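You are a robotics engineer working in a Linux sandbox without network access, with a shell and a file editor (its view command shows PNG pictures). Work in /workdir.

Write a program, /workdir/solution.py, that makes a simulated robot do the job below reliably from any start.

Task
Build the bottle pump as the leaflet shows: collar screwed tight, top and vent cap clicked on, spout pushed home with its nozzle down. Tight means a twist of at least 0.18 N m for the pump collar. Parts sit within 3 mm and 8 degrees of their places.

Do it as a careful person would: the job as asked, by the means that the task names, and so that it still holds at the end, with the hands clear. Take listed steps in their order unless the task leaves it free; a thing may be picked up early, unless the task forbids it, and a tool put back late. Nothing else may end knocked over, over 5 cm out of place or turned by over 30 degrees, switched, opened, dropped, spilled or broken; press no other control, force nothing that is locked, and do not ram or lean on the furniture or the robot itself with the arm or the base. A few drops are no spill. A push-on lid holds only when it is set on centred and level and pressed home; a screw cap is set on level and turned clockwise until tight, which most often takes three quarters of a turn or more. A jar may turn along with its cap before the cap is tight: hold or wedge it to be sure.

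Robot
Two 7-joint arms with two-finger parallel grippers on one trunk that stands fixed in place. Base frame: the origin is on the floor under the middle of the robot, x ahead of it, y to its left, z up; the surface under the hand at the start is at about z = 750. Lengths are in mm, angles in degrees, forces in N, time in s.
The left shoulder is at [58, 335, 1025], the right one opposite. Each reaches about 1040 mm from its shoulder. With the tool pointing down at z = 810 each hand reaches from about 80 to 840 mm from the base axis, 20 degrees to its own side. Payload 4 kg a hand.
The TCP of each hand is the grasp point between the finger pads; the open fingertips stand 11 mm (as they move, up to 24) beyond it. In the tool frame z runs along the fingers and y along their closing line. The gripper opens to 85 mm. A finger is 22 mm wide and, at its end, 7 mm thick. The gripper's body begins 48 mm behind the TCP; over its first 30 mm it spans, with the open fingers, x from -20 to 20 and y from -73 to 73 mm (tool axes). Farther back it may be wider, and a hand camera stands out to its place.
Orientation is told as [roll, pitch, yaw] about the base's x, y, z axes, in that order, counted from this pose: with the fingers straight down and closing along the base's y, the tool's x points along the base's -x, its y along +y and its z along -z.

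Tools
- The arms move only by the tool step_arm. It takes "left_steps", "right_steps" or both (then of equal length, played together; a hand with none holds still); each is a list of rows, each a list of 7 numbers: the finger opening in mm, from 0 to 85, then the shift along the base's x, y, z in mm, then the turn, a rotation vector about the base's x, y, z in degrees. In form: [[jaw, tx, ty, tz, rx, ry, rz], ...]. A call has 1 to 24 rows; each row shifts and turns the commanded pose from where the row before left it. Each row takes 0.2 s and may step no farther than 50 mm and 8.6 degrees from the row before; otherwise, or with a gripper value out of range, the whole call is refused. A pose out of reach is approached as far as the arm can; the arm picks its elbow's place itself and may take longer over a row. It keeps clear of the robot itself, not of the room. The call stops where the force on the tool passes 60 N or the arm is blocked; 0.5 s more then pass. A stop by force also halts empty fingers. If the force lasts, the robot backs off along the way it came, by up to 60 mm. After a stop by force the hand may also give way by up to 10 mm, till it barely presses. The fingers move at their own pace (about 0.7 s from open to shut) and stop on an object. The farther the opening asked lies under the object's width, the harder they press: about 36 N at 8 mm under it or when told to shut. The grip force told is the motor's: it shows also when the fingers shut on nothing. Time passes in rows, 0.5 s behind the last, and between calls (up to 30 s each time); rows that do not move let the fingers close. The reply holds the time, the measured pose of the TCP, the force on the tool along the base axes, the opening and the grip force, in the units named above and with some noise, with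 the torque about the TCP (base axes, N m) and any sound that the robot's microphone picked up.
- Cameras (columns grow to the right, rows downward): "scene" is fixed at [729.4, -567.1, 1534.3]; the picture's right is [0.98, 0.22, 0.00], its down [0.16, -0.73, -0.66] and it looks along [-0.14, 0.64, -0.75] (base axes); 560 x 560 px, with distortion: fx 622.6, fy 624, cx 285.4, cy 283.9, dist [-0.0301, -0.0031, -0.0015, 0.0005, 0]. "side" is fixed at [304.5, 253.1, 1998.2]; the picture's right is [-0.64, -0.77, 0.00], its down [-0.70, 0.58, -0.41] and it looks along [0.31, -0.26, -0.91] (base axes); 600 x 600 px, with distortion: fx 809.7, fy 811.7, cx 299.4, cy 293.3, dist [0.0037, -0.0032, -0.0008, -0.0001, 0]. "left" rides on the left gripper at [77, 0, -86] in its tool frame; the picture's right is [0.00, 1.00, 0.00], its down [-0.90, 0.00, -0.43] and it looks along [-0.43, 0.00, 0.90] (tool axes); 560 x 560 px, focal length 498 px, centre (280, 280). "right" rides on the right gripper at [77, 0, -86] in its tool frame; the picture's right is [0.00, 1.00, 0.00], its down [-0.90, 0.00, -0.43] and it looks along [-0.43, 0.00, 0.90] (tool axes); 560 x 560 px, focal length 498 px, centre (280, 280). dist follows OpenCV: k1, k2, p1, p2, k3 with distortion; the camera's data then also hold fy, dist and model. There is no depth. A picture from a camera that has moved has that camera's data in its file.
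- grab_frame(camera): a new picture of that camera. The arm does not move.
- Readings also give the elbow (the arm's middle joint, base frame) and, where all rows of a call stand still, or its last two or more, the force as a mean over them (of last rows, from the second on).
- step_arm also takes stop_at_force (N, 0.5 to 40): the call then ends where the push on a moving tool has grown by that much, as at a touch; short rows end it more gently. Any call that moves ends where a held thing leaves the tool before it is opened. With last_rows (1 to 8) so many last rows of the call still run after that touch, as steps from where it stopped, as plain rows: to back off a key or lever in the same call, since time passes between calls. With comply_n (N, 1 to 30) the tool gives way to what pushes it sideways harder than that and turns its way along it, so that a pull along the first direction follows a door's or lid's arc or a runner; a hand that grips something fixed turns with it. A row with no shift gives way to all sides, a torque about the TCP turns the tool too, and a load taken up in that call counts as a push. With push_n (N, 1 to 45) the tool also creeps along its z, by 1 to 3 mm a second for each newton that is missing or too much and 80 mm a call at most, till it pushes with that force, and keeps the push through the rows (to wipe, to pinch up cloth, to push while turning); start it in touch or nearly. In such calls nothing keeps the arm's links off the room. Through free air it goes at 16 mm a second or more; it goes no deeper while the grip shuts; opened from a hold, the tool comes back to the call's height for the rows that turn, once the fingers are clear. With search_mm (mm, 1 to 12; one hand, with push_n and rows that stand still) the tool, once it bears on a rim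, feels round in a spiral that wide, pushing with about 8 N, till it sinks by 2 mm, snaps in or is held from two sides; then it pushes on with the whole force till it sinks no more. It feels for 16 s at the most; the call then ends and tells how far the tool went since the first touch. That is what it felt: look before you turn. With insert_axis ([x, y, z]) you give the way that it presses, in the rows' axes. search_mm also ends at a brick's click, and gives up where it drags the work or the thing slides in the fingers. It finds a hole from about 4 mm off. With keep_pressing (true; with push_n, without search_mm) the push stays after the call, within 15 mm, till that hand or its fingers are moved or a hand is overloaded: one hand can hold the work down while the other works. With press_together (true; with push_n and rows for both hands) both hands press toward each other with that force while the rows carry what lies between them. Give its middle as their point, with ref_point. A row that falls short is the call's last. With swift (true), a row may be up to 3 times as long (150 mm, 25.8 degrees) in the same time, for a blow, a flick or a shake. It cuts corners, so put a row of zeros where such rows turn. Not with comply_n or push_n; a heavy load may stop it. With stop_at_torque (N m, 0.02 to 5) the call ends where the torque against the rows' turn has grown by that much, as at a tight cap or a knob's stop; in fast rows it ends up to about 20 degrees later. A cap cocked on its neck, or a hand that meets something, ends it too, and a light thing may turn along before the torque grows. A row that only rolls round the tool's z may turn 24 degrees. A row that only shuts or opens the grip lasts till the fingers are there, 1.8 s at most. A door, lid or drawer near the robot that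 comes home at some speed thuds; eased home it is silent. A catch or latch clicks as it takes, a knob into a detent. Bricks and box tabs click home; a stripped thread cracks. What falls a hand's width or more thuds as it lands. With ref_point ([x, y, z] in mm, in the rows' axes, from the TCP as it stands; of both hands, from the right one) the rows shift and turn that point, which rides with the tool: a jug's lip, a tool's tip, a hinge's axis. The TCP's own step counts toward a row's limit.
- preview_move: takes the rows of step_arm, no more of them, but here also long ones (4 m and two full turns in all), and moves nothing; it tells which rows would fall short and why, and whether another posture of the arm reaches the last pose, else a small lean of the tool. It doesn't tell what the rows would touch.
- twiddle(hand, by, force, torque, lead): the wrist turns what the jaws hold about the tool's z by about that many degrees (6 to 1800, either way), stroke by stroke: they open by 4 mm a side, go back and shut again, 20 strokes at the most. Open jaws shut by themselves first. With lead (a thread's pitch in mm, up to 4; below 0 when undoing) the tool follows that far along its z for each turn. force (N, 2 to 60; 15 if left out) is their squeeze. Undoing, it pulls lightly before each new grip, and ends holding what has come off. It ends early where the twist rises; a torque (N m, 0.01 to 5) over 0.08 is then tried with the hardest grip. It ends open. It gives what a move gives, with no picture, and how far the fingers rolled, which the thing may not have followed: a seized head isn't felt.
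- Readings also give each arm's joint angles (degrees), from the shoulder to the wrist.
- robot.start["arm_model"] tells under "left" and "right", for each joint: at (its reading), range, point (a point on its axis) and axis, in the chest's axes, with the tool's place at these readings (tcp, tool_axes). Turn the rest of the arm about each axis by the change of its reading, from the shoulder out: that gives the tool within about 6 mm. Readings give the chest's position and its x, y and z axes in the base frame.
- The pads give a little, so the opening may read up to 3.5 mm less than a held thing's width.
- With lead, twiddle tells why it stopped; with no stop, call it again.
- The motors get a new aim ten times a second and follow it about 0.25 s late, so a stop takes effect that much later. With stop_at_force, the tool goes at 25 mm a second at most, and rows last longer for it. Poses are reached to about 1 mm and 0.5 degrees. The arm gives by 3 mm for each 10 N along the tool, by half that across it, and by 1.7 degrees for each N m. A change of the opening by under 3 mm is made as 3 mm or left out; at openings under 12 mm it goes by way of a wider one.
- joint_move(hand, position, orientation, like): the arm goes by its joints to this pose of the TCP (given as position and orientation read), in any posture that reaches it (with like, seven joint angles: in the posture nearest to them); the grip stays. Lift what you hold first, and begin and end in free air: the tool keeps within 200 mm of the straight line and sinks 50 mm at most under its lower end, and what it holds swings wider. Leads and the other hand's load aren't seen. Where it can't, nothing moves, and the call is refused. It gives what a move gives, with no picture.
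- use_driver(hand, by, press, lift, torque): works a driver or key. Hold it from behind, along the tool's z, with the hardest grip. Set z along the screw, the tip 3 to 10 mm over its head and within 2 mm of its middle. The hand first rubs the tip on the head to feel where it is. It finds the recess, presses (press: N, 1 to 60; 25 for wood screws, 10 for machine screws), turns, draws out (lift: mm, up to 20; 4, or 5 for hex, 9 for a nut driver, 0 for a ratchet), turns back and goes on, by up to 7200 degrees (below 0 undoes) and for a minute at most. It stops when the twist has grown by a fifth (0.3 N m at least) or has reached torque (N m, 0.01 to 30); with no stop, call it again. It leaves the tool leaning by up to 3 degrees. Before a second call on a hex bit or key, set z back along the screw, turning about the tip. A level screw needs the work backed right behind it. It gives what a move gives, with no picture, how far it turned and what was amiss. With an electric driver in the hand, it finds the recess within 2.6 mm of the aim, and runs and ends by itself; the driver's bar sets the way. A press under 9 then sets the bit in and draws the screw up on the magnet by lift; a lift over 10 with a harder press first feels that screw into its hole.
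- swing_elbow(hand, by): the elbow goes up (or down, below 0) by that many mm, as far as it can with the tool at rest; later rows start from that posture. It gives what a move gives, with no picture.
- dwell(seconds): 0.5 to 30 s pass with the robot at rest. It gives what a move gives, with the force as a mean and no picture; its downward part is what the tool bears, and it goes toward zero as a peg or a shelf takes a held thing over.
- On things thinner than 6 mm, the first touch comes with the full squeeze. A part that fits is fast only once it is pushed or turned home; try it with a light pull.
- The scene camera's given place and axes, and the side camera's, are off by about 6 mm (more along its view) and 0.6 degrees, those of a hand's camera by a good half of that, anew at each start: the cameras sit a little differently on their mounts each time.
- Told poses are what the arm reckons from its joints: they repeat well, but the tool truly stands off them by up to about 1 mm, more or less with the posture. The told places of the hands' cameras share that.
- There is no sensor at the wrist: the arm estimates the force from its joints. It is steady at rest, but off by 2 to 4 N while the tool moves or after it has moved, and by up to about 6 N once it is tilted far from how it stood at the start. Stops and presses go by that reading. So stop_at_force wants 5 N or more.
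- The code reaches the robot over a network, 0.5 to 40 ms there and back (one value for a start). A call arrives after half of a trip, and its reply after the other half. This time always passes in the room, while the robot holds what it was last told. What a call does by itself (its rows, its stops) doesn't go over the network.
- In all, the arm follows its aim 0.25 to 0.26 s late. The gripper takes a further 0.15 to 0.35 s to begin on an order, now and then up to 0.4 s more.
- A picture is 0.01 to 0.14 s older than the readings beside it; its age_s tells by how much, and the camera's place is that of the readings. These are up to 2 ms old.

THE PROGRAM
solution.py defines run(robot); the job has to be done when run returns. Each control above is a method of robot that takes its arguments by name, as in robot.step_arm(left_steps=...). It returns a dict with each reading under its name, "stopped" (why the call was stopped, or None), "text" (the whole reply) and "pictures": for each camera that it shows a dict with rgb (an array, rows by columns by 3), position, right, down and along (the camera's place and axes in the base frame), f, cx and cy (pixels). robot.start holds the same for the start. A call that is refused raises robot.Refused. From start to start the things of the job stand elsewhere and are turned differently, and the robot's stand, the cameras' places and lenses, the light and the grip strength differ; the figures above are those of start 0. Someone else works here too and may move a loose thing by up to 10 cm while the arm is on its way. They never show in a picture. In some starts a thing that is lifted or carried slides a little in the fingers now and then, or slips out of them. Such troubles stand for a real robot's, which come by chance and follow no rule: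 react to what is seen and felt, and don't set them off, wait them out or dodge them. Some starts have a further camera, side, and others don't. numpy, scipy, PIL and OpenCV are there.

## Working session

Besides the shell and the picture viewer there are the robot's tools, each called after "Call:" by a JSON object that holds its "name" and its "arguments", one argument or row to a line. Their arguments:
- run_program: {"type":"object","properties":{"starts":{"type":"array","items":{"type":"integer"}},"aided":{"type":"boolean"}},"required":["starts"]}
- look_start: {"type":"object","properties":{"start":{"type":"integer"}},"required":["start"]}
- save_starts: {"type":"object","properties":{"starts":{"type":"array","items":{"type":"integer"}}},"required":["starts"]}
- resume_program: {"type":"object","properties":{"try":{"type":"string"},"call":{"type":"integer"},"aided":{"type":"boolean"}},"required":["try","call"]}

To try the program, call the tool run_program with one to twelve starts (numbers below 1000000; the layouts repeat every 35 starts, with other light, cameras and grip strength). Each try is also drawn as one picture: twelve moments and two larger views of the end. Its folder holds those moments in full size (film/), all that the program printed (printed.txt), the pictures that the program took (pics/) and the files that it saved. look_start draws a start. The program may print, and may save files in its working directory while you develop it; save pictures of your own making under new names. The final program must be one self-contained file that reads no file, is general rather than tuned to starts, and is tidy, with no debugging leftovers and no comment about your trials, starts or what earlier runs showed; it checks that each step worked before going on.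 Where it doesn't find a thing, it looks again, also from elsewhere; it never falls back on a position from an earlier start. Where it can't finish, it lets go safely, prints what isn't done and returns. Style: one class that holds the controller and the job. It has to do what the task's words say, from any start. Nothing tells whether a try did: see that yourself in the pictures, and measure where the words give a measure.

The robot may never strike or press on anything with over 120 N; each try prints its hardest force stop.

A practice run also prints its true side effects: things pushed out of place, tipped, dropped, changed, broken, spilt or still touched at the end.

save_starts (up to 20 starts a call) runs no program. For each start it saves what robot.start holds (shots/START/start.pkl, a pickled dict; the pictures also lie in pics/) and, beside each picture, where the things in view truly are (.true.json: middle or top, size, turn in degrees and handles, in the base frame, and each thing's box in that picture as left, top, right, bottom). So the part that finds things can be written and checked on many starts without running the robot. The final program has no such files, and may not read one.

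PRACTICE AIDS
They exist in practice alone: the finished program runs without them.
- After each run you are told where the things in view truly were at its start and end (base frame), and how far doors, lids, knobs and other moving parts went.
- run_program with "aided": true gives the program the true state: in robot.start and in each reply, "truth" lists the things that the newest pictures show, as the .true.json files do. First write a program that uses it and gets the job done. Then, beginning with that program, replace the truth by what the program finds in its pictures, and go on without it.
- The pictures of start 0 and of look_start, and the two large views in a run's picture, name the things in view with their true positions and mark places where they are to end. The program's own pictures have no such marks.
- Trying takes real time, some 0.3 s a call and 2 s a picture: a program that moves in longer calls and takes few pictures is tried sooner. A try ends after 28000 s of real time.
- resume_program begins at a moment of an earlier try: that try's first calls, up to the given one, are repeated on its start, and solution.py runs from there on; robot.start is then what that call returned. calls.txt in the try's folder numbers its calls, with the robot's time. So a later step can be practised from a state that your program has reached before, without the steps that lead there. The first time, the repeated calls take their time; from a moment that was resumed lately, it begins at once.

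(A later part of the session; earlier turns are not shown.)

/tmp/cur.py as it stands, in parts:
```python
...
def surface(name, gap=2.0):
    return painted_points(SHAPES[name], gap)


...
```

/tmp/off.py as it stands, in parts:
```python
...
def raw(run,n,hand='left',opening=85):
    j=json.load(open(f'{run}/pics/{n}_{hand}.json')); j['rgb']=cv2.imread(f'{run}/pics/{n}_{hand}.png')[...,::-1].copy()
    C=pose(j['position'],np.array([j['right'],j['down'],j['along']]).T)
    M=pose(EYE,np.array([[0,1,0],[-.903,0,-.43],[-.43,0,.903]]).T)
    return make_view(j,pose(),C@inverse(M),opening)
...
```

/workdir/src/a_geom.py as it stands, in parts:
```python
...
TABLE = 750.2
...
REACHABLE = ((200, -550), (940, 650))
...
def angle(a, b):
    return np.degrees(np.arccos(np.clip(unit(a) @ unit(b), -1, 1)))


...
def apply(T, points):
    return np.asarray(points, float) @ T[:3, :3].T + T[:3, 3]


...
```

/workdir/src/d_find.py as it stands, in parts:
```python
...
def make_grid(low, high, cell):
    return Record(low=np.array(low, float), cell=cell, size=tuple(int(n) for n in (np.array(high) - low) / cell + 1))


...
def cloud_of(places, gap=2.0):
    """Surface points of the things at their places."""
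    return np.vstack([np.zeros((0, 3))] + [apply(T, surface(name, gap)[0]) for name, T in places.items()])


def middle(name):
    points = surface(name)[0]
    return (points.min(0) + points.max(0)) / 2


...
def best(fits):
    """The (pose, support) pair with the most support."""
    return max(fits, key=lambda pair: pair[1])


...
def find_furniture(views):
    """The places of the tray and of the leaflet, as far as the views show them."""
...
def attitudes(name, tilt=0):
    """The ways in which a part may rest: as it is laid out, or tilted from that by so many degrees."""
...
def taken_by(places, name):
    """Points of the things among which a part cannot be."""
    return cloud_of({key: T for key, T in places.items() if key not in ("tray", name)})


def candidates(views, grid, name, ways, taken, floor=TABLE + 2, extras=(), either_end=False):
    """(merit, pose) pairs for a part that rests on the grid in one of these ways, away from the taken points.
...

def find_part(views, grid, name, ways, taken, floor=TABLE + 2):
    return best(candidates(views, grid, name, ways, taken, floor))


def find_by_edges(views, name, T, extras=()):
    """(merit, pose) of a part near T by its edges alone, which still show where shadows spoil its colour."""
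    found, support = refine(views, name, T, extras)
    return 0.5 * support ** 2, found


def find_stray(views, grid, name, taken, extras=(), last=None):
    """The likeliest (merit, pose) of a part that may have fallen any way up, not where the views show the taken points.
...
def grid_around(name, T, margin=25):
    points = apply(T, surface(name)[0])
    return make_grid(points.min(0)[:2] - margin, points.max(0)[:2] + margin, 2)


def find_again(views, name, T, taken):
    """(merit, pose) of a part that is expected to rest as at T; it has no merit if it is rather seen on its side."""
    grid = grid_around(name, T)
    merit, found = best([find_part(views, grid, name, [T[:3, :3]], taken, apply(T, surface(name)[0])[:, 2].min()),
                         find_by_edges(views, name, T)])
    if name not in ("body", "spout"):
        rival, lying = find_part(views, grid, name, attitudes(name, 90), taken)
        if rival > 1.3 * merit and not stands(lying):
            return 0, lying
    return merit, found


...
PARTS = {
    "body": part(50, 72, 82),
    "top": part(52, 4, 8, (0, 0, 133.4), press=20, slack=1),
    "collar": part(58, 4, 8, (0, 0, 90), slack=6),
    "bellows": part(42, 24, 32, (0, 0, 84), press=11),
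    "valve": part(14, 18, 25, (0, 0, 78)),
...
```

```bash
cd /workdir && python3 - <<'E'
p='src/d_find.py'; s=open(p).read()
s=s.replace('''def find_part(views, grid, name, ways, taken, floor=TABLE + 2):
    return best(candidates(views, grid, name, ways, taken, floor))
''','''def likeliest(finds):
    """The (merit, pose) pair with the most merit."""
    return max(finds, key=lambda pair: pair[0])


def find_part(views, grid, name, ways, taken, floor=TABLE + 2):
    return likeliest(candidates(views, grid, name, ways, taken, floor))
''')
s=s.replace('''    merit, found = best([find_part(views, grid, name, [T[:3, :3]], taken, apply(T, surface(name)[0])[:, 2].min()),
                         find_by_edges(views, name, T)])''','''    merit, found = likeliest([find_part(views, grid, name, [T[:3, :3]], taken, apply(T, surface(name)[0])[:, 2].min()),
                              find_by_edges(views, name, T)])''')
open(p,'w').write(s)
E
cat > /tmp/t7.py <<'E'
exec(open('/tmp/off.py').read())
r='/workdir/runs/069_start26'
T0=find_stray([raw(r,'323'),raw(r,'328')],make_grid((480,-60),(620,90),2.5),'bellows',cloud_of({}))[1]
for n in ('332','408','412','425'):
    v=raw(r,n); m,T=find_stray([v],grid_around('bellows',T0),'bellows',cloud_of({}),last=T0)
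    print(n,'%.2f'%m,apply(T,middle('bellows')).round(),angle(T[:3,2],Z).round())
r='/workdir/runs/069_start25'
import os
ns=sorted(f[:3] for f in os.listdir(r+'/pics') if f.endswith('left.png'))
print(ns[:12])
sv=[raw(r,n) for n in ns[1:6]]
places=find_furniture(sv)
for name in PARTS:
    m,T=find_part(sv,make_grid(*REACHABLE,2.5),name,attitudes(name),taken_by(places,name)); places[name]=T
    print(name,'%.2f'%m,apply(T,middle(name)).round())
for n in ('233','238'):
    v=raw(r,n); m,T=find_again([v],'valve',places['valve'],taken_by({k:places[k] for k in places if k not in('body',)},'valve')); print(n,m,apply(T,middle('valve')).round(),angle(T[:3,2],Z).round())
E
python3 /tmp/t7.py; sed -n 560,1053p src/e_ctrl.py
```

```text
332 0.17 [545.  15. 774.] 96.0
408 0.09 [549.  16. 770.] 84.0
412 0.17 [545.  15. 774.] 96.0
425 0.17 [545.  15. 773.] 96.0
['000', '012', '017', '021', '026', '030', '036', '041', '062', '066', '072', '076']
body 0.27 [ 540. -117.  806.]
top 0.54 [ 531. -227.  766.]
collar 0.37 [ 635. -201.  766.]
bellows 0.31 [679. -34. 789.]
valve 0.14 [459. 185. 766.]
vent cap 0.33 [485. 142. 768.]
spout 0.42 [747. 105. 762.]
spring cap 0.49 [611. -14. 769.]
spring 0.25 [605. 134. 773.]
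233 0 [451. 183. 757.] 89.0
238 0 [451. 184. 759.] 89.0
            raise RuntimeError(f"the fingers missed the {name}")
        self.load = Record(hand=hand, name=name, pose=inverse(self.tool(hand)) @ T, fallen=name != "spout" and not stands(T))
        self.load.pose[1, 3] -= (inverse(self.tool(hand)) @ goal @ pose(Z * fingertip(spec.width)))[1, 3]
        del self.places[name]
        self.nudge(hand, 10 * (Z - goal[:3, 2]) if away is None else away, 10)

    def let_go(self, hand, back=45):
        self.load = None
        self.jaws(hand, self.width(hand) + 11)
        self.nudge(hand, -self.tool(hand)[:3, 2] * back)

    def free_spots(self, centres, radius):
        """Those of the centres that have that much free table around them, else the freest."""
        points = cloud_of(self.things(), 4.0)[:, :2]
        rooms = [np.linalg.norm(points - centre, axis=1).min(initial=radius) for centre in centres]
        return [centre for centre, room in zip(centres, rooms) if room >= max(rooms)]

    def lay_down(self, spots, ways):
        """Sets the carried part on the table at one of the spots, best the first, in one of the (cost, attitude) ways."""
        self.unsteady()
        hand, name = self.load.hand, self.load.name
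        options = [(cost + 1.5 * rank + 3 * drop, hand, shifted(resting(name, R, spot), Z * drop) @ inverse(self.load.pose))
                   for (cost, R), (rank, spot), drop in product(ways, enumerate(spots), (0, 3, 8))]
        _, goal = self.choose(name, options, PARTS[name].width, 11, least=0)
        if goal is None:
            raise RuntimeError(f"there is no place to set the {name} down")
        self.travel(hand, shifted(goal, Z * 10))
        self.set_down()

    def set_down(self):
        """Lowers the carried part till the table bears it, and lets go."""
        hand, name = self.load.hand, self.load.name
        for _ in range(2):
            gap = apply(self.tool(hand) @ self.load.pose, surface(name)[0])[:, 2].min() - TABLE
            if gap > 2:
                self.nudge(hand, -Z * (gap + 8), 3, stop_at_force=7)
        T = self.tool(hand) @ self.load.pose
        note("laid", name, (apply(T, surface(name)[0])[:, 2].min() - TABLE).round(1), truth=name)
        self.places[name] = upright(T) if name == "body" and stands(T) else resting(name, T[:3, :3], apply(T, middle(name))[:2])
        if name != "spout" and not stands(T):
            self.strays.add(name)
        self.let_go(hand)

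    def lay_aside(self):
        """Puts the carried part where the left hand can take it in comfort, upright if it can be brought so."""
        name, held = self.load.name, self.load.pose
        spots = [*product((430, 400, 370), (230, 280, 180)), (350, 230), (350, 180), *product((430, 400, 370), [-180])]
        spots = self.free_spots(np.array(spots), 85)[:4]
        if name == "spout":
            R = (self.tool(self.load.hand) @ held)[:3, :3]
            R = turn(-Z * bearing(R[:, 0])) @ R
            ways = [(abs(yaw - TOWARD_LEFT) / 60, turn(Z * yaw) @ swing(R[:, 0], X) @ R) for yaw in range(-135, 91, 45)]
        else:
            ways = [(0, turn(Z * yaw) @ pitched(held, 0)) for yaw in range(0, 360, 30)]
            ways += [(abs(pitch) / 3, turn(Z * yaw) @ pitched(held, pitch))
                     for yaw in (75, 105, 255, 285) for pitch in (90, -90, 180)]
        self.lay_down(spots, ways)

    def take(self, name, target=None):
        """Picks a part up as it stands; one that has fallen over is first stood up again."""
        if self.load and self.load.name != name:
            self.lay_aside()
        for _ in range(5):
            if not self.load:
                self.pick(name, target)
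            if not self.load.fallen:
                return self.load.hand
            self.locate_load(self.look(self.load.hand))
            self.lay_aside()
        raise RuntimeError(f"the {name} does not stay upright")

    # ---- the steadying hand

    def steadying_pose(self, end):
        """The right hand's pose on the body's outlet (end 1) or on the shelf opposite (end -1)."""
        body = self.places["body"]
        out = body[:3, 0] * end
        return grip_pose(body[:3, 3] + out * 33 + Z * (55 if end > 0 else 50), tool_axes(bearing(out), 70), 18)

    def steady(self, end):
        if self.steadying:
            return
        goal = self.steadying_pose(end)
        self.opening["right"] = 45.0
        self.travel("right", shifted(goal, self.places["body"][:3, 0] * end * 50))
        self.steadying = True
        if self.creep("right", goal):
            self.jaws("right", 0)
        note("steady", self.width("right"), self.state["right_joint angles"])
        if not 13 < self.width("right") < 23:
            self.missing.add("body")
            raise RuntimeError("the right hand missed the pump")

    def unsteady(self):
        if self.steadying:
            self.jaws("right", 45)
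            self.steadying = False
            self.nudge("right", -self.tool("right")[:3, 2] * 60)
            self.park("right")

    def hold_and_locate(self):
        """Steadies the pump, and sees from over its outlet where it then stands."""
        self.make_room("left")
        self.open_if_empty("left")
        lookout = camera_pose(apply(self.places["body"], (20, -55, 60)), self.outlet()[:3, :3] @ tool_axes(180), 240)
        self.travel("left", *self.raised("left", [lookout]))
        self.locate_pump(self.look("left"))
        self.steady(-1)
        self.locate_pump(self.look("left"))

    def prepare_for_spout(self):
        """Holds the pump ready, so that the spout can go to it low over the table, unless it lies near the right hand."""
        ahead, aside, _ = apply(inverse(self.places["body"]) @ self.places["spout"], middle("spout"))
        if ahead - aside / 2 < 100:
            self.unsteady()
        elif not self.steadying:
            self.hold_and_locate()

    # ---- the steps of the job

    def stand_body(self, heading):
        """Stands the body on the free table between the arms, its outlet toward the heading."""
        self.take("body", pose((420, 0, TABLE), turn(Z * heading)))
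        spots = self.free_spots([np.array([x, y]) for y in (0, -30, 30) for x in (430, 410, 390, 370, 350)], 85)
        self.lay_down(spots[:1], [(0, turn(Z * heading))])
        if not self.inspect("body") or abs(wrap(bearing(self.places["body"][:3, 0]) - heading)) > 6:
            raise RuntimeError("the body does not stand as it was set down")

    def is_handy(self, end):
        """Whether the body stands where the right hand can hold that end of it."""
        if "body" not in self.places or not stands(self.places["body"]):
            return False
        goal, around = self.steadying_pose(end), {name: T for name, T in self.places.items() if name != "body"}
        return self.within_reach("right", goal) and clearance(goal, 45, cloud_of(around, 3.0)) > 2

    def over_seat(self, rise):
        """The tool pose, near the present one, that holds the carried part upright this far over its seat."""
        R, held = self.tool(self.load.hand)[:3, :3], self.load.pose
        R = swing(R @ held[:3, 2], Z) @ R
        return pose(apply(self.places["body"], PARTS[self.load.name].seat) + Z * rise - R @ held[:3, 3], R)

    def fetch(self, name):
        """Takes a part so that it can go onto the pump; returns the hand and its pose with the part in place."""
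        for attempt in range(3):
            hand = self.take(name)
            body, held = self.places["body"], self.load.pose
            if name == "spout":
                suitable = hand == "left" and held[0, 0] > 0 and (self.steadying or attempt > 0)
                homes = [body @ OUTLET @ pose(-PLUG * X, turn(X * roll)) @ inverse(held) for roll in range(0, 360, 5)]
                options = [(angle(T[:3, 2], -Z) / 5, hand, T) for T in homes]
            else:
                suitable = hand == "left" or name != "vent cap"
                seats = [body @ pose(PARTS[name].seat, turn(Z * yaw)) @ inverse(held) for yaw in range(0, 360, 10)]
                options = [((name == "vent cap") * angle(T[:3, 0], body[:3, 0]) / 20, hand, T) for T in seats]
            if suitable:
                _, goal = self.choose(name, options, PARTS[name].width, 8, wanted=3)
                if goal is not None:
                    return hand, goal
            self.lay_aside()
            if suitable:
                self.unwind(hand)
        raise RuntimeError(f"the {name} cannot be held the right way")

    def aim(self, hand, pump_in_view=True):
        """Looks at the carried part and at the pump beside it."""
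        view = self.look(hand)
        self.locate_load(view)
        if pump_in_view:
            self.locate_pump(view)
        if self.load.fallen:
            raise RuntimeError(f"the {self.load.name} has shifted in the fingers")

    def push_load(self, shift, force):
        """Pushes the carried part toward its place, where it may stay even if it slips; returns its pose."""
        load, self.load = self.load, None
        self.nudge(load.hand, shift, 3, stop_at_force=force)
        self.load = load
        return self.tool(load.hand) @ load.pose

    def put_on(self, name):
        """Puts a round part on its seat and sees that it stays there; one that sits askew is taken off again."""
        seat = PARTS[name].seat
        end, heading = (1, TOWARD_RIGHT) if name == "vent cap" else (-1, TOWARD_LEFT)
        if "collar" not in self.fitted and not self.is_handy(end):
            self.stand_body(heading)
        if name in self.missing and name in self.places and self.beside_seat(name, self.places[name]) < 20:
            self.retake(name, self.sight_on_pump(name, self.places["body"] @ pose(seat)))
        if name not in self.fitted:
            self.lower_onto_seat(name)
        self.check_seat(name)

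    def beside_seat(self, name, T):
        return np.linalg.norm((apply(T, middle(name)) - apply(self.places["body"], PARTS[name].seat))[:2])

    def retake(self, name, T):
        """Grips a part that was seen at T on the pump; if it was not seen, it has to be searched for."""
        self.places[name] = self.places["body"] @ pose(PARTS[name].seat) if T is None else T
        self.fitted.pop(name, None)
        self.missing.add(name)
        if T is not None:
            self.unsteady()
            self.grasp(name, *self.plan_grasp(name, HANDS))
            self.missing.remove(name)

    def lower_onto_seat(self, name):
        """Aims, lowers a part till it bears, eases off and lets go; if it catches on a rim, tries again a little aside."""
        spec = PARTS[name]
        hand, goal = self.fetch(name)
        rise = self.pump_top() - TABLE - spec.seat[2] + 6
        aside = -unit(goal[:3, 0] * [1, 1, 0]) * (24 + 0.6 * spec.width) - (self.places["body"][:3, :3] @ spec.seat) * [1, 1, 0]
        lookout = shifted(goal, aside + Z * (rise + 18))
        for attempt in range(6):
            self.travel(hand, lookout)
            self.aim(hand)
            if name == "vent cap" and not self.steadying:
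                self.steady(1)
                self.aim(hand)
            offset = turn(Z * 144 * attempt) @ X * 1.3 * (attempt > 0)
            self.glide(hand, shifted(self.over_seat(rise + 12), offset), 16)
            drop = 12 if name == "vent cap" else rise
            self.glide(hand, shifted(self.over_seat(drop), offset), 16)
            self.settle(hand, shifted(self.over_seat(drop), offset))
            self.heard, idle = "", self.force(hand)[2]
            T = inverse(self.places["body"]) @ self.push_load(-Z * (drop + OVERTRAVEL), spec.press)
            gap = T[2, 3] - spec.seat[2]
            note("down", name, "gap %.1f" % gap, self.heard, self.force(hand), truth=name)
            if "snap" in self.heard:
                self.clicked.add(name)
            if name in self.clicked or 1 - OVERTRAVEL < gap < spec.slack:
                self.fitted[name], self.load = pose(spec.seat, turn(Z * bearing(T[:3, 0]))), None
                self.nudge(hand, Z * GIVE * max(self.force(hand)[2] - idle - 3, 0))
                note("eased", name, idle, self.force(hand), truth="body")
                return self.let_go(hand)
            self.rest(hand)
            self.nudge(hand, Z * (drop - gap), 16)
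        self.lay_aside()
        raise RuntimeError(f"the {name} does not go down onto its seat")

    def check_seat(self, name):
        """Looks, from two places if need be, whether a part sits level and fully down."""
        for back in (0, 45):
            T = self.sight_on_pump(name, self.places["body"] @ self.fitted[name], back)
            if T is not None:
                down = T[2, 3] - TABLE - self.fitted[name][2, 3] < (9 if name == "spring" else 4)
                if name in self.clicked or (down and self.beside_seat(name, T) < 3 and angle(T[:3, 2], Z) < 8):
                    return
        self.clicked.discard(name)
        self.retake(name, T)
        raise RuntimeError(f"the {name} does not sit on its seat")

    def twists(self):
        """The twist about the pump's axis that the two hands feel, as a mean."""
        self.rest("left", 5)
        felt = [self.state[hand + "_moment"][2]
                + np.cross(self.tool(hand)[:3, 3] - self.places["body"][:3, 3], self.force(hand))[2] / 1000
                for hand in HANDS]
        return np.array(felt)

    def screw_collar(self):
        """Turns the collar down stroke by stroke until both hands feel that it is tight."""
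        spec, hand = PARTS["collar"], "left"
        self.make_room(hand)
        self.opening[hand] = 85.0
        first = bearing(self.places["body"][:3, 0]) + 205

        def grip(height, yaw):
            return grip_pose(self.places["body"][:3, 3] + Z * (height + 6), tool_axes(yaw), spec.width)

        self.travel(hand, grip(165, first))
        self.locate_pump(self.look(hand))
        self.steady(-1)
        self.locate_pump(self.look(hand))
        self.opening[hand] = spec.width + 11
        self.glide(hand, grip(self.fitted["collar"][2, 3] + 20, first))
        if not self.creep(hand, grip(self.fitted["collar"][2, 3], first)):
            self.nudge(hand, Z * 70)
            raise RuntimeError("the fingers do not pass over the collar")
        for _ in range(18):
            height = self.fitted["collar"][2, 3]
            self.settle(hand, grip(height, first))
            slack = self.twists()
            self.jaws(hand, spec.width - 8)
            if abs(self.width(hand) - spec.width) > 3:
                self.let_go(hand, 70)
                raise RuntimeError("the fingers missed the collar")
            turned = 0
            for _ in range(6):
                sink = -Z * PITCH * 5 / 360 * (height > SCREWED)
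                stopped = self.play(hand, [(sink, -Z * 5)] * round((120 - turned) / 5), stop_at_torque=0.6)
                if stopped:
                    self.play(hand, [(np.zeros(3), -Z * 2)] * 3)
                felt = (self.twists() - slack) * [1, -1]
                turned = (first - bearing(-self.tool(hand)[:3, 0]) + 30) % 360 - 30
                note("stroke", round(turned), bool(stopped), felt.round(2), "h %.1f" % height, truth="collar")
                if felt.min() > 0.25 and felt.mean() > 0.35 and height < SCREWED + 4:
                    print(f"The collar bears a twist of {felt.min():.2f} N m.")
                    self.fitted["collar"][2, 3] = SCREWED
                    self.let_go(hand, 70)
                    return self.check_collar()
                if turned > 115 or not stopped:
                    break
            self.fitted["collar"][2, 3] = max(height - PITCH * turned / 360, SCREWED)
            self.jaws(hand, spec.width + 11)
        self.nudge(hand, Z * 85)
        raise RuntimeError("the collar does not get tight")

    def check_collar(self):
        T = self.sight_on_pump("collar", self.places["body"] @ self.fitted["collar"])
        if T is not None and T[2, 3] - TABLE > SCREWED + 3:
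            self.fitted["collar"][2, 3] = T[2, 3] - TABLE
            raise RuntimeError("the collar is not all the way down")

    def outlet(self):
        return self.places["body"] @ OUTLET

    def plug_in_spout(self):
        """Slides the spout most of the way into the outlet, whichever way its nozzle points."""
        hand, home = self.fetch("spout")

        def holding(depth):
            held, mouth = self.load.pose, self.outlet()
            R = swing(home[:3, :3] @ held[:3, 0], mouth[:3, 0]) @ home[:3, :3]
            return pose(apply(mouth, -depth * X) - R @ held[:3, 3], R)

        if not self.steadying:
            self.hold_and_locate()
        self.travel(hand, holding(-30))
        for attempt in range(6):
            self.aim(hand, pump_in_view=False)
            self.glide(hand, holding(-20))
            self.aim(hand, pump_in_view=False)
            mouth = self.outlet()
            offset = mouth[:3, :3] @ turn(X * 137 * attempt) @ Z * 0.8 * np.sqrt(attempt)
            self.settle(hand, shifted(holding(-4), offset))
            T = inverse(mouth) @ self.push_load(-mouth[:3, 0] * 22, 10)
            note("plug", T[:3, 3].round(1), self.force(hand))
            if T[0, 3] < -14 or self.has_slipped_out():
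                self.fitted["spout"] = OUTLET @ pose(T[0, 3] * X, swing(T[:3, 0], X) @ T[:3, :3])
                self.load = None
                self.jaws(hand, 30)
                return
            self.glide(hand, holding(-30))
        raise RuntimeError("the spout does not enter the outlet")

    def on_spout(self, roll):
        """The left hand's pose across the plugged-in spout, rolled about it."""
        T = self.outlet() @ pose((self.fitted["spout"][0, 3] - OUTLET[0, 3] + 58) * X, turn(X * roll))
        return T @ grip_pose(-7 * Z, tool_axes(180), PARTS["spout"].width)

    def check_spout(self):
        """Looks at the spout in the outlet; returns its depth and the turn of its nozzle from straight down."""
        self.opening["left"] = 50.0
        self.glide("left", shifted(self.on_spout(0), Z * 25))
        view, spout = self.look("left"), self.fitted["spout"]
        self.locate_pump(view, without="spout")
        del self.fitted["spout"]
        body = self.places["body"]
        pump = [(SHAPES["body"] + self.fittings(), body)]
        hanging = OUTLET @ pose(R=turn(Y * 14)) @ pose(-7 * X)
        T, support = best(fit([view], SHAPES["spout"], body @ guess @ pose(R=turn(X * roll)), [4, 0.5, 0.5, 12, droop, 1.5],
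                              body[:3, :3], X * depth, pump)
                          for guess, depth, droop in ((spout, 20, 2), (hanging, 7, 5)) for roll in range(0, 360, 30))
        if support < 0.5:
            self.places["spout"] = T
            self.missing.add("spout")
            raise RuntimeError("the spout is not in the outlet")
        T = inverse(self.outlet()) @ T
        roll = turn_of(swing(T[:3, 0], X) @ T[:3, :3])[0]
        note("spout", "spout", support, T[:3, 3].round(1), "roll %.1f" % roll, T=self.outlet() @ T)
        self.fitted["spout"] = OUTLET @ (T if -T[0, 3] < HANGING else pose(T[0, 3] * X, turn(X * roll)))
        return -T[0, 3], roll

    def replug_spout(self):
        """Draws out a spout that hangs from the outlet's mouth, and slides it in again."""
        self.places["spout"] = self.places["body"] @ self.fitted.pop("spout")
        self.grasp("spout", *self.plan_grasp("spout", ["left"]), away=self.outlet()[:3, 0] * 30)
        self.plug_in_spout()

    def press_spout(self):
        """Pushes along the outlet till the right hand feels a firm push, then eases off; tells whether it felt one."""
        self.rest("left", 3)
        inward, idle, hardest = -self.outlet()[:3, 0], self.force("right"), 0
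        for wanted in (15, 4):
            for _ in range(10):
                felt = (self.force("right") - idle) @ inward
                hardest = max(hardest, felt)
                note("bear", wanted, felt)
                if abs(wanted - felt) < 1.5:
                    break
                step = inward * np.clip(0.7 * (wanted - felt), -5, 5)
                self.play("left", [(step, np.zeros(3))] + [(np.zeros(3), np.zeros(3))] * 3)
        self.fitted["spout"][0, 3] = OUTLET[0, 3] - PLUG
        return hardest > 10

    def push_spout_home(self):
        """Plugs the spout in, rolls its nozzle down and pushes it home, till it is both felt and seen to be there."""
        if "spout" not in self.fitted:
            self.plug_in_spout()
        else:
            self.travel("left", shifted(self.on_spout(0), Z * 25))
            self.check_spout()
            self.steady(-1)
        hand, pressed = "left", False
        for _ in range(10):
            depth, roll = self.check_spout()
            if pressed and abs(roll) < 5 and depth > PLUG - 1.5:
                return
            if depth < HANGING:
                self.replug_spout()
                continue
            low, high = (next((side * lean for lean in (35, 22, 10)
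                               if self.can_play(hand, steps_through([self.tool(hand), self.on_spout(side * lean)]))), 0)
                         for side in (-1, 1))
            stroke = np.clip(roll, low - high, high - low)
            start = np.clip(stroke, low, high)
            self.opening[hand] = 26.0
            self.glide(hand, shifted(self.on_spout(start), -self.on_spout(start)[:3, 2] * 20))
            self.glide(hand, self.on_spout(start), 10)
            self.jaws(hand, 3)
            if abs(self.width(hand) - PARTS["spout"].width) > 3:
                self.let_go(hand)
                raise RuntimeError("the fingers missed the spout")
            if abs(stroke) > 2:
                self.play(hand, steps_through([self.on_spout(start - stroke * k) for k in np.linspace(0, 1, 12)]))
                self.fitted["spout"] = self.fitted["spout"] @ pose(R=turn(-X * stroke))
            pressed = abs(roll) < 6 and self.press_spout()
            self.jaws(hand, 26)
            self.nudge(hand, -self.tool(hand)[:3, 2] * 20)
        raise RuntimeError("the spout does not go home with its nozzle down")

    # ---- the whole job

    def persist(self, step, *arguments):
        self.choice, self.unlucky, self.least_merit = [], [], FOUND
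        for attempt in range(ATTEMPTS):
            try:
                if attempt and attempt % 3 == 0:
                    self.withdraw()
                if attempt:
                    self.unsteady()
                if "body" in self.missing:
                    self.search("body")
                if "valve" in self.fitted and not stands(self.places.get("body", pose())):
                    raise RuntimeError("the pump has fallen over")
                return step(*arguments)
            except self.troubles as trouble:
                note("TROUBLE", trouble, picture=True)
                self.unlucky, self.choice = self.unlucky + self.choice, []
                if attempt == ATTEMPTS - 1:
                    raise
                print(f"Trying again because {trouble}.")

    def build(self):
        steps = [("survey the table", self.survey),
                 ("stand the body between the arms", self.stand_body, TOWARD_RIGHT),
                 ("set up the left camera", self.calibrate, "left"),
                 ("set up the right camera", self.calibrate, "right"),
                 ("click the vent cap on", self.put_on, "vent cap"),
                 ("turn the body round", self.stand_body, TOWARD_LEFT),
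                 ("put the valve in", self.put_on, "valve"),
                 ("put the spring in", self.put_on, "spring"),
                 ("put the spring cap on", self.put_on, "spring cap"),
                 ("put the bellows on", self.put_on, "bellows"),
                 ("put the collar on", self.put_on, "collar"),
                 ("screw the collar tight", self.screw_collar),
                 ("click the top on", self.put_on, "top"),
                 ("push the spout home, nozzle down", self.push_spout_home)]
        for k, (_, *step) in enumerate(steps):
            try:
                note("STEP", steps[k][0])
                self.persist(*step)
            except self.troubles as trouble:
                print(f"Stopped because {trouble}. Not done: {'; '.join(title for title, *_ in steps[k:])}.")
                break
        else:
            print("The pump is built.")
        self.withdraw()
        if self.load:
            with suppress(*self.troubles):
                self.set_down()
            self.withdraw()

    def withdraw(self):
        """Lays down whatever is held and takes both hands up and away."""
        with suppress(*self.troubles):
            if self.load and "body" not in self.missing:
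                self.lay_aside()
        for hand in HANDS:
            with suppress(*self.troubles):
                if hand == "right":
                    self.unsteady()
                self.park(hand)
            with suppress(*self.troubles):
                self.unwind(hand)
```

```bash
cd /workdir && rm -rf src_bak13 && cp -r src src_bak13 && python3 final.py && python3 -m py_compile solution.py && grep -nE "note\(|pickle|open\(|truth|debug" solution.py; wc -l solution.py; cp solution.py final_071.py; sed -n 1,30p solution.py
```

```text
unused attrs set()
1905 lines; longest [126, 127, 127, 128, 128, 128, 128, 128, 128, 129, 129, 130] over 130: 0
1905 solution.py
"""Builds the bottle pump with two arms, guided by the cameras on the hands.

Parts are found by colour and placed by fitting the edges of their shapes to the pictures. The body is stood between
the arms, and the other parts go on in the leaflet's order; the right hand steadies the pump wherever force is needed.
Poses are 4 x 4 matrices in the base frame; lengths are in mm and angles in degrees.
"""
from contextlib import suppress
from functools import lru_cache, partial
from heapq import heapify, heappop, heappush
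from itertools import product
from types import SimpleNamespace as Record

import cv2
import numpy as np
from scipy.optimize import least_squares
from scipy.spatial import KDTree
from scipy.spatial.transform import Rotation

X, Y, Z = np.eye(3)
DOWN = np.diag([-1.0, 1.0, -1.0])
TABLE = 750.2
WORKSPACE = ((200, -550), (1000, 650))
REACHABLE = ((200, -550), (940, 650))


# ------------------------------------------------------------------ geometry

def unit(v):
    return v / (np.linalg.norm(v, axis=-1, keepdims=True) + 1e-12)
```

Call:
{"name": "run_program", "arguments": {
  "starts": [95,96,97,98,99,100,101,102,103,104],
  "aided": false
}}

```text
start 95: the program ran to its end; ended at 1057 s after 745 calls; force stops 0; side effects: none; picture: runs/071_start95/film.png
truly, at the start (base frame, mm): pump body middle [541.0, -118.0, 801.0], turned 109.0 degrees; pump valve middle [451.0, 184.0, 757.0], turned 99.0 degrees; pump spring middle [605.0, 134.0, 775.0], turned -81.0 degrees; spring cap middle [611.0, -15.0, 763.0], turned 68.0 degrees; pump bellows middle [679.0, -35.0, 784.0], turned -90.0 degrees; pump spout middle [747.0, 105.0, 759.0], turned -83.0 degrees; vent cap middle [486.0, 141.0, 764.0], turned -34.0 degrees; pump collar middle [635.0, -201.0, 764.0], turned -1.0 degrees; pump top middle [532.0, -226.0, 767.0], turned -90.0 degrees; pump kit tray middle [593.0, -26.0, 773.0], turned -90.0 degrees
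truly, at the end (base frame, mm): pump body middle [369.0, 0.0, 796.0], turned 83.0 degrees; pump valve middle [369.0, 1.0, 844.0], turned 114.0 degrees; pump spring middle [369.0, 2.0, 848.0], turned -110.0 degrees; spring cap middle [369.0, 2.0, 870.0], turned 53.0 degrees; pump bellows middle [369.0, 1.0, 863.0], turned -77.0 degrees; pump spout middle [378.0, 81.0, 794.0], turned 84.0 degrees; vent cap middle [364.0, -42.0, 817.0], turned 53.0 degrees; pump collar middle [369.0, 1.0, 840.0], turned 19.0 degrees; pump top middle [369.0, 1.0, 896.0], turned -97.0 degrees
The collar bears a twist of 0.69 N m.
The pump is built.

start 96: the program ran to its end; ended at 1005 s after 708 calls; force stops 0; side effects: none; picture: runs/071_start96/film.png
truly, at the start (base frame, mm): pump body middle [549.0, 205.0, 801.0], turned -168.0 degrees; pump valve middle [670.0, 393.0, 771.0], turned -175.0 degrees; pump spring middle [638.0, 166.0, 775.0], turned -31.0 degrees; spring cap middle [738.0, 238.0, 758.0], turned -12.0 degrees; pump bellows middle [635.0, 76.0, 784.0], turned 38.0 degrees; pump spout middle [699.0, 267.0, 764.0], turned 20.0 degrees; vent cap middle [552.0, 8.0, 764.0], turned -139.0 degrees; pump collar middle [618.0, -46.0, 764.0], turned 133.0 degrees; pump top middle [518.0, -51.0, 767.0], turned -92.0 degrees; pump kit tray middle [584.0, 147.0, 773.0], turned -92.0 degrees
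truly, at the end (base frame, mm): pump body middle [368.0, -2.0, 796.0], turned 81.0 degrees; pump spring middle [368.0, 0.0, 848.0], turned -73.0 degrees; spring cap middle [367.0, -1.0, 870.0], turned -20.0 degrees; pump bellows middle [368.0, -1.0, 863.0], turned 20.0 degrees; pump spout middle [381.0, 79.0, 794.0], turned 81.0 degrees; vent cap middle [362.0, -44.0, 817.0], turned -26.0 degrees; pump collar middle [368.0, 0.0, 840.0], turned 104.0 degrees; pump top middle [368.0, -1.0, 896.0], turned -92.0 degrees; pump kit tray middle [584.0, 147.0, 773.0], turned -92.0 degrees
The collar bears a twist of 0.31 N m.
Trying again because the spout has left the fingers.
The pump is built.

start 97: the program ran to its end; ended at 1343 s after 945 calls; force stops 0; side effects: none; picture: runs/071_start97/film.png
truly, at the start (base frame, mm): pump body middle [538.0, 28.0, 801.0], turned 42.0 degrees; pump valve middle [543.0, 284.0, 771.0], turned 55.0 degrees; pump spring middle [749.0, 159.0, 770.0], turned 130.0 degrees; spring cap middle [745.0, 254.0, 758.0], turned 6.0 degrees; pump bellows middle [743.0, -10.0, 779.0], turned 81.0 degrees; pump spout middle [676.0, 20.0, 764.0], turned -105.0 degrees; vent cap middle [651.0, 310.0, 764.0], turned -63.0 degrees; pump collar middle [643.0, -140.0, 764.0], turned -91.0 degrees; pump top middle [541.0, -86.0, 767.0], turned 4.0 degrees; pump kit tray middle [585.0, 66.0, 773.0], turned -91.0 degrees
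truly, at the end (base frame, mm): pump body middle [369.0, -2.0, 796.0], turned 82.0 degrees; pump valve middle [368.0, -1.0, 844.0], turned 124.0 degrees; pump spring middle [368.0, 0.0, 848.0], turned 82.0 degrees; spring cap middle [367.0, 0.0, 870.0], turned -58.0 degrees; pump bellows middle [369.0, -1.0, 863.0], turned 105.0 degrees; pump spout middle [380.0, 78.0, 794.0], turned 82.0 degrees; vent cap middle [363.0, -45.0, 817.0], turned -69.0 degrees; pump collar middle [369.0, -1.0, 840.0], turned -66.0 degrees; pump top middle [369.0, -1.0, 896.0], turned 5.0 degrees
Trying again because the body does not stand as it was set down.
Trying again because the valve has left the fingers.
Trying again because the valve has left the fingers.
Trying again because the bellows has left the fingers.
The collar bears a twist of 0.52 N m.
The pump is built.

start 98: the program ran to its end; ended at 1177 s after 810 calls; force stops 0; side effects: none; picture: runs/071_start98/film.png
truly, at the start (base frame, mm): pump body middle [667.0, -40.0, 801.0], turned -80.0 degrees; pump valve middle [644.0, 175.0, 771.0], turned -96.0 degrees; pump spring middle [789.0, 20.0, 775.0], turned -98.0 degrees; spring cap middle [700.0, 167.0, 763.0], turned -169.0 degrees; pump bellows middle [741.0, -159.0, 784.0], turned 158.0 degrees; pump spout middle [791.0, 103.0, 769.0], turned 143.0 degrees; vent cap middle [620.0, 93.0, 764.0], turned -96.0 degrees; pump collar middle [752.0, -252.0, 764.0], turned -89.0 degrees; pump top middle [620.0, -170.0, 767.0], turned -133.0 degrees; pump kit tray middle [690.0, -47.0, 773.0], turned -89.0 degrees
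truly, at the end (base frame, mm): pump body middle [428.0, 2.0, 796.0], turned 83.0 degrees; pump valve middle [428.0, 3.0, 844.0], turned -104.0 degrees; pump spring middle [428.0, 3.0, 848.0], turned -110.0 degrees; spring cap middle [428.0, 4.0, 870.0], turned -175.0 degrees; pump bellows middle [429.0, 4.0, 863.0], turned -180.0 degrees; pump spout middle [438.0, 82.0, 794.0], turned 83.0 degrees; vent cap middle [423.0, -40.0, 817.0], turned 16.0 degrees; pump collar middle [428.0, 3.0, 840.0], turned -53.0 degrees; pump top middle [429.0, 4.0, 896.0], turned -105.0 degrees
Trying again because the valve has left the fingers.
The collar bears a twist of 0.53 N m.
Trying again because the spout has left the fingers.
The pump is built.

start 99: the program ran to its end; ended at 982 s after 687 calls; force stops 0; side effects: none; picture: runs/071_start99/film.png
truly, at the start (base frame, mm): pump body middle [642.0, 215.0, 801.0], turned -75.0 degrees; pump valve middle [641.0, 296.0, 771.0], turned -112.0 degrees; pump spring middle [747.0, 312.0, 775.0], turned -51.0 degrees; spring cap middle [736.0, 242.0, 763.0], turned -98.0 degrees; pump bellows middle [717.0, 37.0, 784.0], turned -78.0 degrees; pump spout middle [823.0, 181.0, 759.0], turned 84.0 degrees; vent cap middle [665.0, 379.0, 764.0], turned 102.0 degrees; pump collar middle [755.0, -67.0, 764.0], turned -119.0 degrees; pump top middle [656.0, -46.0, 767.0], turned -56.0 degrees
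truly, at the end (base frame, mm): pump body middle [433.0, 2.0, 796.0], turned 83.0 degrees; pump valve middle [434.0, 3.0, 844.0], turned -159.0 degrees; pump spring middle [433.0, 3.0, 848.0], turned -140.0 degrees; spring cap middle [433.0, 3.0, 870.0], turned 171.0 degrees; pump bellows middle [433.0, 3.0, 863.0], turned -95.0 degrees; pump spout middle [444.0, 82.0, 794.0], turned 83.0 degrees; vent cap middle [428.0, -40.0, 817.0], turned -94.0 degrees; pump collar middle [434.0, 3.0, 840.0], turned -105.0 degrees; pump top middle [433.0, 3.0, 896.0], turned -61.0 degrees
The collar bears a twist of 0.38 N m.
The pump is built.

start 100: the program ran to its end; ended at 1011 s after 721 calls; force stops 0; side effects: none; picture: runs/071_start100/film.png
truly, at the start (base frame, mm): pump body middle [583.0, 112.0, 801.0], turned -150.0 degrees; pump valve middle [561.0, 214.0, 771.0], turned 128.0 degrees; pump spring middle [794.0, 119.0, 770.0], turned 92.0 degrees; spring cap middle [680.0, 282.0, 763.0], turned -162.0 degrees; pump bellows middle [706.0, 44.0, 784.0], turned 157.0 degrees; pump spout middle [762.0, 245.0, 774.0], turned -120.0 degrees; vent cap middle [597.0, 24.0, 764.0], turned 49.0 degrees; pump collar middle [716.0, -104.0, 764.0], turned 171.0 degrees; pump top middle [606.0, -66.0, 767.0], turned 60.0 degrees; pump kit tray middle [638.0, 110.0, 773.0], turned -90.0 degrees
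truly, at the end (base frame, mm): pump body middle [433.0, 2.0, 796.0], turned 84.0 degrees; pump valve middle [434.0, 3.0, 844.0], turned 94.0 degrees; pump spring middle [434.0, 3.0, 848.0], turned 63.0 degrees; spring cap middle [435.0, 3.0, 870.0], turned 177.0 degrees; pump bellows middle [434.0, 3.0, 863.0], turned 143.0 degrees; pump spout middle [442.0, 82.0, 794.0], turned 84.0 degrees; vent cap middle [429.0, -41.0, 817.0], turned 162.0 degrees; pump collar middle [434.0, 3.0, 840.0], turned 154.0 degrees; pump top middle [434.0, 3.0, 896.0], turned 44.0 degrees
Trying again because the spring cap has left the fingers.
The collar bears a twist of 0.55 N m.
The pump is built.

start 101: the program ran to its end; ended at 1143 s after 806 calls; force stops 0; side effects: none; picture: runs/071_start101/film.png
truly, at the start (base frame, mm): pump body middle [635.0, 57.0, 801.0], turned -78.0 degrees; pump valve middle [598.0, -68.0, 771.0], turned 115.0 degrees; pump spring middle [718.0, 214.0, 775.0], turned 8.0 degrees; spring cap middle [776.0, -49.0, 763.0], turned 27.0 degrees; pump bellows middle [736.0, 53.0, 784.0], turned -27.0 degrees; pump spout middle [804.0, 168.0, 761.0], turned -170.0 degrees; vent cap middle [619.0, 192.0, 764.0], turned 106.0 degrees; pump collar middle [678.0, -78.0, 764.0], turned -19.0 degrees; pump top middle [629.0, -167.0, 767.0], turned -87.0 degrees; pump kit tray middle [678.0, 36.0, 773.0], turned -87.0 degrees
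truly, at the end (base frame, mm): pump body middle [432.0, -3.0, 796.0], turned 82.0 degrees; pump valve middle [433.0, -2.0, 844.0], turned 101.0 degrees; pump spring middle [433.0, -2.0, 848.0], turned 36.0 degrees; spring cap middle [433.0, -2.0, 870.0], turned 38.0 degrees; pump bellows middle [433.0, -2.0, 863.0], turned -56.0 degrees; pump spout middle [444.0, 77.0, 794.0], turned 82.0 degrees; vent cap middle [426.0, -45.0, 817.0], turned -153.0 degrees; pump collar middle [433.0, -2.0, 840.0], turned -19.0 degrees; pump top middle [433.0, -2.0, 896.0], turned -62.0 degrees
Trying again because the body does not stand as it was set down.
The collar bears a twist of 0.47 N m.
Trying again because the spout has left the fingers.
The pump is built.

start 102: the program ran to its end; ended at 1033 s after 754 calls; force stops 0; side effects: none; picture: runs/071_start102/film.png
truly, at the start (base frame, mm): pump body middle [501.0, 68.0, 801.0], turned 177.0 degrees; pump valve middle [502.0, -11.0, 771.0], turned -93.0 degrees; pump spring middle [727.0, 34.0, 770.0], turned 25.0 degrees; spring cap middle [706.0, 187.0, 761.0], turned 114.0 degrees; pump bellows middle [632.0, 41.0, 784.0], turned -2.0 degrees; pump spout middle [538.0, 248.0, 772.0], turned 26.0 degrees; vent cap middle [470.0, -21.0, 764.0], turned 159.0 degrees; pump collar middle [667.0, -192.0, 764.0], turned -85.0 degrees; pump top middle [549.0, -90.0, 767.0], turned -159.0 degrees; pump kit tray middle [577.0, 17.0, 773.0], turned -89.0 degrees
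truly, at the end (base frame, mm): pump body middle [373.0, -2.0, 796.0], turned 83.0 degrees; pump valve middle [374.0, 0.0, 844.0], turned -101.0 degrees; pump spring middle [374.0, -1.0, 848.0], turned 17.0 degrees; spring cap middle [374.0, -1.0, 870.0], turned 98.0 degrees; pump bellows middle [373.0, -1.0, 863.0], turned -19.0 degrees; pump spout middle [383.0, 79.0, 794.0], turned 83.0 degrees; vent cap middle [368.0, -44.0, 817.0], turned -120.0 degrees; pump collar middle [374.0, -1.0, 840.0], turned -81.0 degrees; pump top middle [373.0, -1.0, 896.0], turned -159.0 degrees
Trying again because the body does not stand as it was set down.
Trying again because the spring has left the fingers.
The collar bears a twist of 0.32 N m.
The pump is built.

start 103: the program ran to its end; ended at 947 s after 671 calls; force stops 0; side effects: none; picture: runs/071_start103/film.png
truly, at the start (base frame, mm): pump body middle [558.0, 95.0, 801.0], turned -89.0 degrees; pump valve middle [491.0, 161.0, 771.0], turned 53.0 degrees; pump spring middle [575.0, 188.0, 775.0], turned -21.0 degrees; spring cap middle [641.0, 76.0, 763.0], turned -8.0 degrees; pump bellows middle [660.0, -5.0, 784.0], turned -89.0 degrees; pump spout middle [681.0, 161.0, 763.0], turned 74.0 degrees; vent cap middle [527.0, 275.0, 764.0], turned 115.0 degrees; pump collar middle [666.0, -98.0, 764.0], turned 117.0 degrees; pump top middle [547.0, -29.0, 767.0], turned 158.0 degrees; pump kit tray middle [588.0, 94.0, 773.0], turned -89.0 degrees
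truly, at the end (base frame, mm): pump body middle [371.0, -4.0, 796.0], turned 85.0 degrees; pump valve middle [371.0, -2.0, 844.0], turned 20.0 degrees; pump spring middle [372.0, -3.0, 848.0], turned -58.0 degrees; spring cap middle [371.0, -3.0, 870.0], turned -4.0 degrees; pump bellows middle [371.0, -2.0, 863.0], turned -105.0 degrees; pump spout middle [378.0, 77.0, 794.0], turned 85.0 degrees; vent cap middle [367.0, -46.0, 817.0], turned -119.0 degrees; pump collar middle [371.0, -2.0, 840.0], turned 91.0 degrees; pump top middle [371.0, -2.0, 896.0], turned 147.0 degrees; pump kit tray middle [588.0, 94.0, 773.0], turned -89.0 degrees
The collar bears a twist of 0.60 N m.
The pump is built.

start 104: the program ran to its end; ended at 987 s after 707 calls; force stops 0; side effects: none; picture: runs/071_start104/film.png
truly, at the start (base frame, mm): pump body middle [648.0, -44.0, 801.0], turned -64.0 degrees; pump valve middle [660.0, 119.0, 771.0], turned -6.0 degrees; pump spring middle [737.0, -118.0, 775.0], turned 142.0 degrees; spring cap middle [680.0, 234.0, 763.0], turned 7.0 degrees; pump bellows middle [778.0, 34.0, 784.0], turned 114.0 degrees; pump spout middle [845.0, 163.0, 759.0], turned -119.0 degrees; vent cap middle [596.0, 55.0, 764.0], turned -134.0 degrees; pump collar middle [748.0, -195.0, 764.0], turned -90.0 degrees; pump top middle [661.0, -192.0, 767.0], turned -47.0 degrees
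truly, at the end (base frame, mm): pump body middle [428.0, -1.0, 796.0], turned 81.0 degrees; pump valve middle [428.0, 1.0, 844.0], turned -34.0 degrees; pump spring middle [427.0, 1.0, 848.0], turned 165.0 degrees; spring cap middle [427.0, 1.0, 870.0], turned -50.0 degrees; pump bellows middle [428.0, 1.0, 863.0], turned 94.0 degrees; pump spout middle [441.0, 79.0, 794.0], turned 81.0 degrees; vent cap middle [421.0, -43.0, 817.0], turned -21.0 degrees; pump collar middle [428.0, 0.0, 840.0], turned -78.0 degrees; pump top middle [428.0, 1.0, 896.0], turned -27.0 degrees
The collar bears a twist of 0.64 N m.
The pump is built.
```

View /workdir/runs/071_start96/film.png

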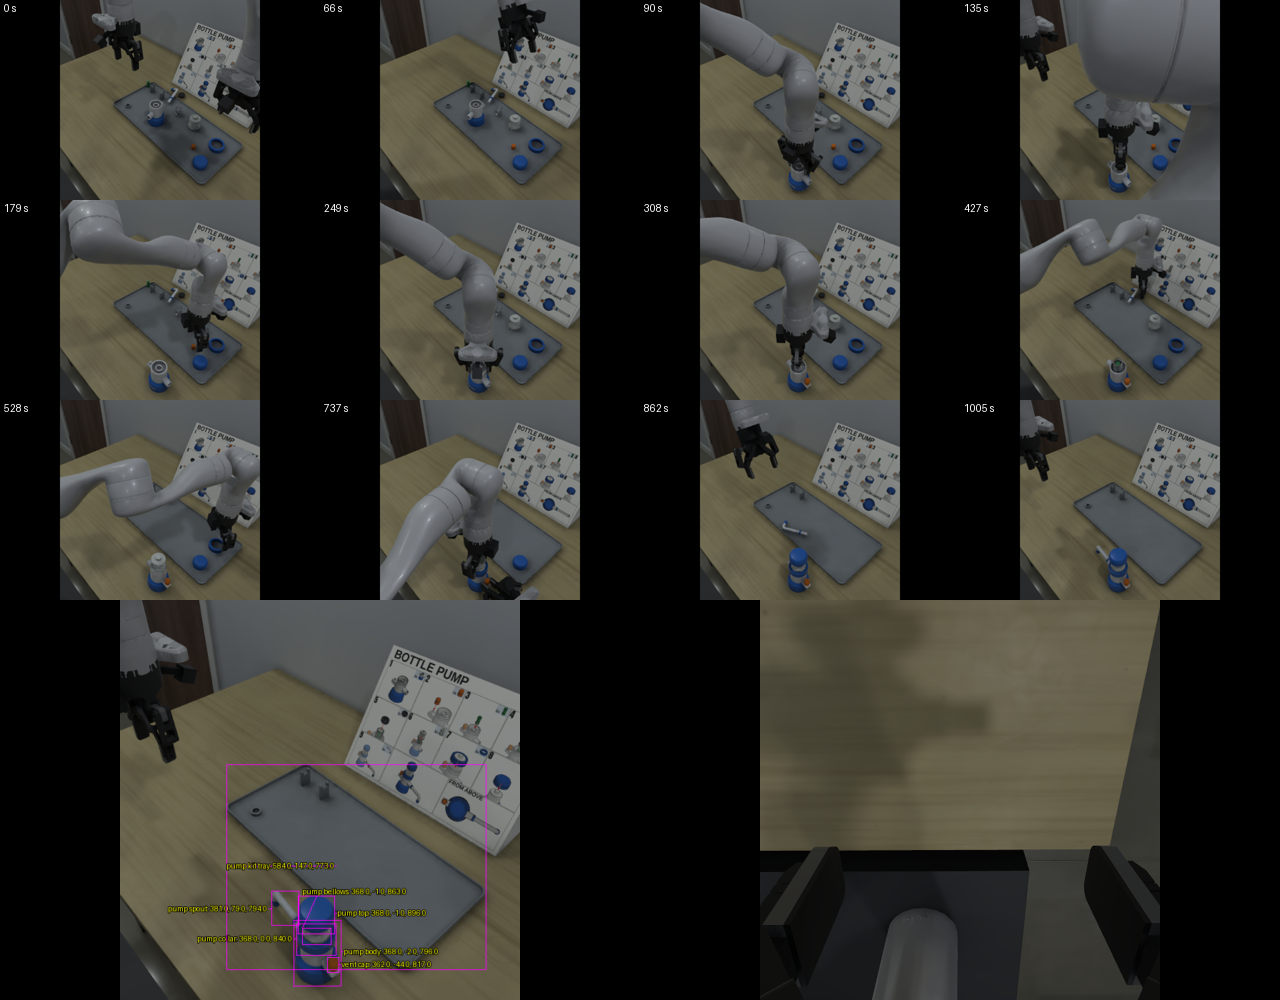

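```bash
cd /workdir && ls runs/071_start96 && cat runs/071_start96/printed.txt && ls runs/071_start96/pics | grep -c png && ls runs/071_start96/pics | grep png | tr '\n' ' '
```

```text
calls.txt
film
film.png
pics
printed.txt
solution.py
The collar bears a twist of 0.31 N m.
Trying again because the spout has left the fingers.
The pump is built.
97
000_left.png 000_right.png 000_scene.png 000_side.png 012_left.png 017_left.png 021_left.png 026_left.png 030_left.png 035_left.png 040_left.png 046_left.png 050_left.png 073_left.png 077_left.png 082_left.png 087_left.png 091_left.png 096_left.png 104_right.png 108_right.png 113_right.png 117_right.png 124_left.png 128_left.png 134_left.png 138_left.png 152_left.png 159_left.png 174_left.png 183_left.png 187_left.png 192_left.png 197_left.png 220_left.png 224_left.png 228_left.png 233_left.png 238_left.png 242_left.png 255_left.png 269_left.png 273_left.png 278_left.png 283_left.png 287_left.png 291_left.png 295_left.png 300_left.png 304_left.png 308_left.png 312_left.png 325_left.png 340_left.png 344_left.png 349_left.png 354_left.png 358_left.png 371_left.png 386_left.png 390_left.png 394_left.png 399_left.png 403_left.png 419_left.png 434_left.png 438_left.png 442_left.png 447_left.png 452_left.png 464_left.png 479_left.png 483_left.png 489_left.png 582_left.png 591_left.png 595_left.png 600_left.png 605_left.png 616_left.png 627_left.png 631_left.png 638_left.png 643_left.png 647_left.png 666_left.png 670_left.png 675_left.png 681_left.png 685_left.png 689_left.png 702_left.png 705_left.png 711_left.png 722_left.png 734_left.png 753_left.png 
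```

```bash
cd /workdir && python3 - <<'E'
import cv2,numpy as np
r='runs/071_start96/pics/'
ims=[np.clip(cv2.imread(r+n+'_left.png')*1.4,0,255).astype(np.uint8) for n in ('255','269','340','386','722','753')]
cv2.imwrite('/tmp/m.png',cv2.resize(np.vstack([np.hstack(ims[:3]),np.hstack(ims[3:])]),None,fx=.8,fy=.8))
E
```

```text
(no output)
```

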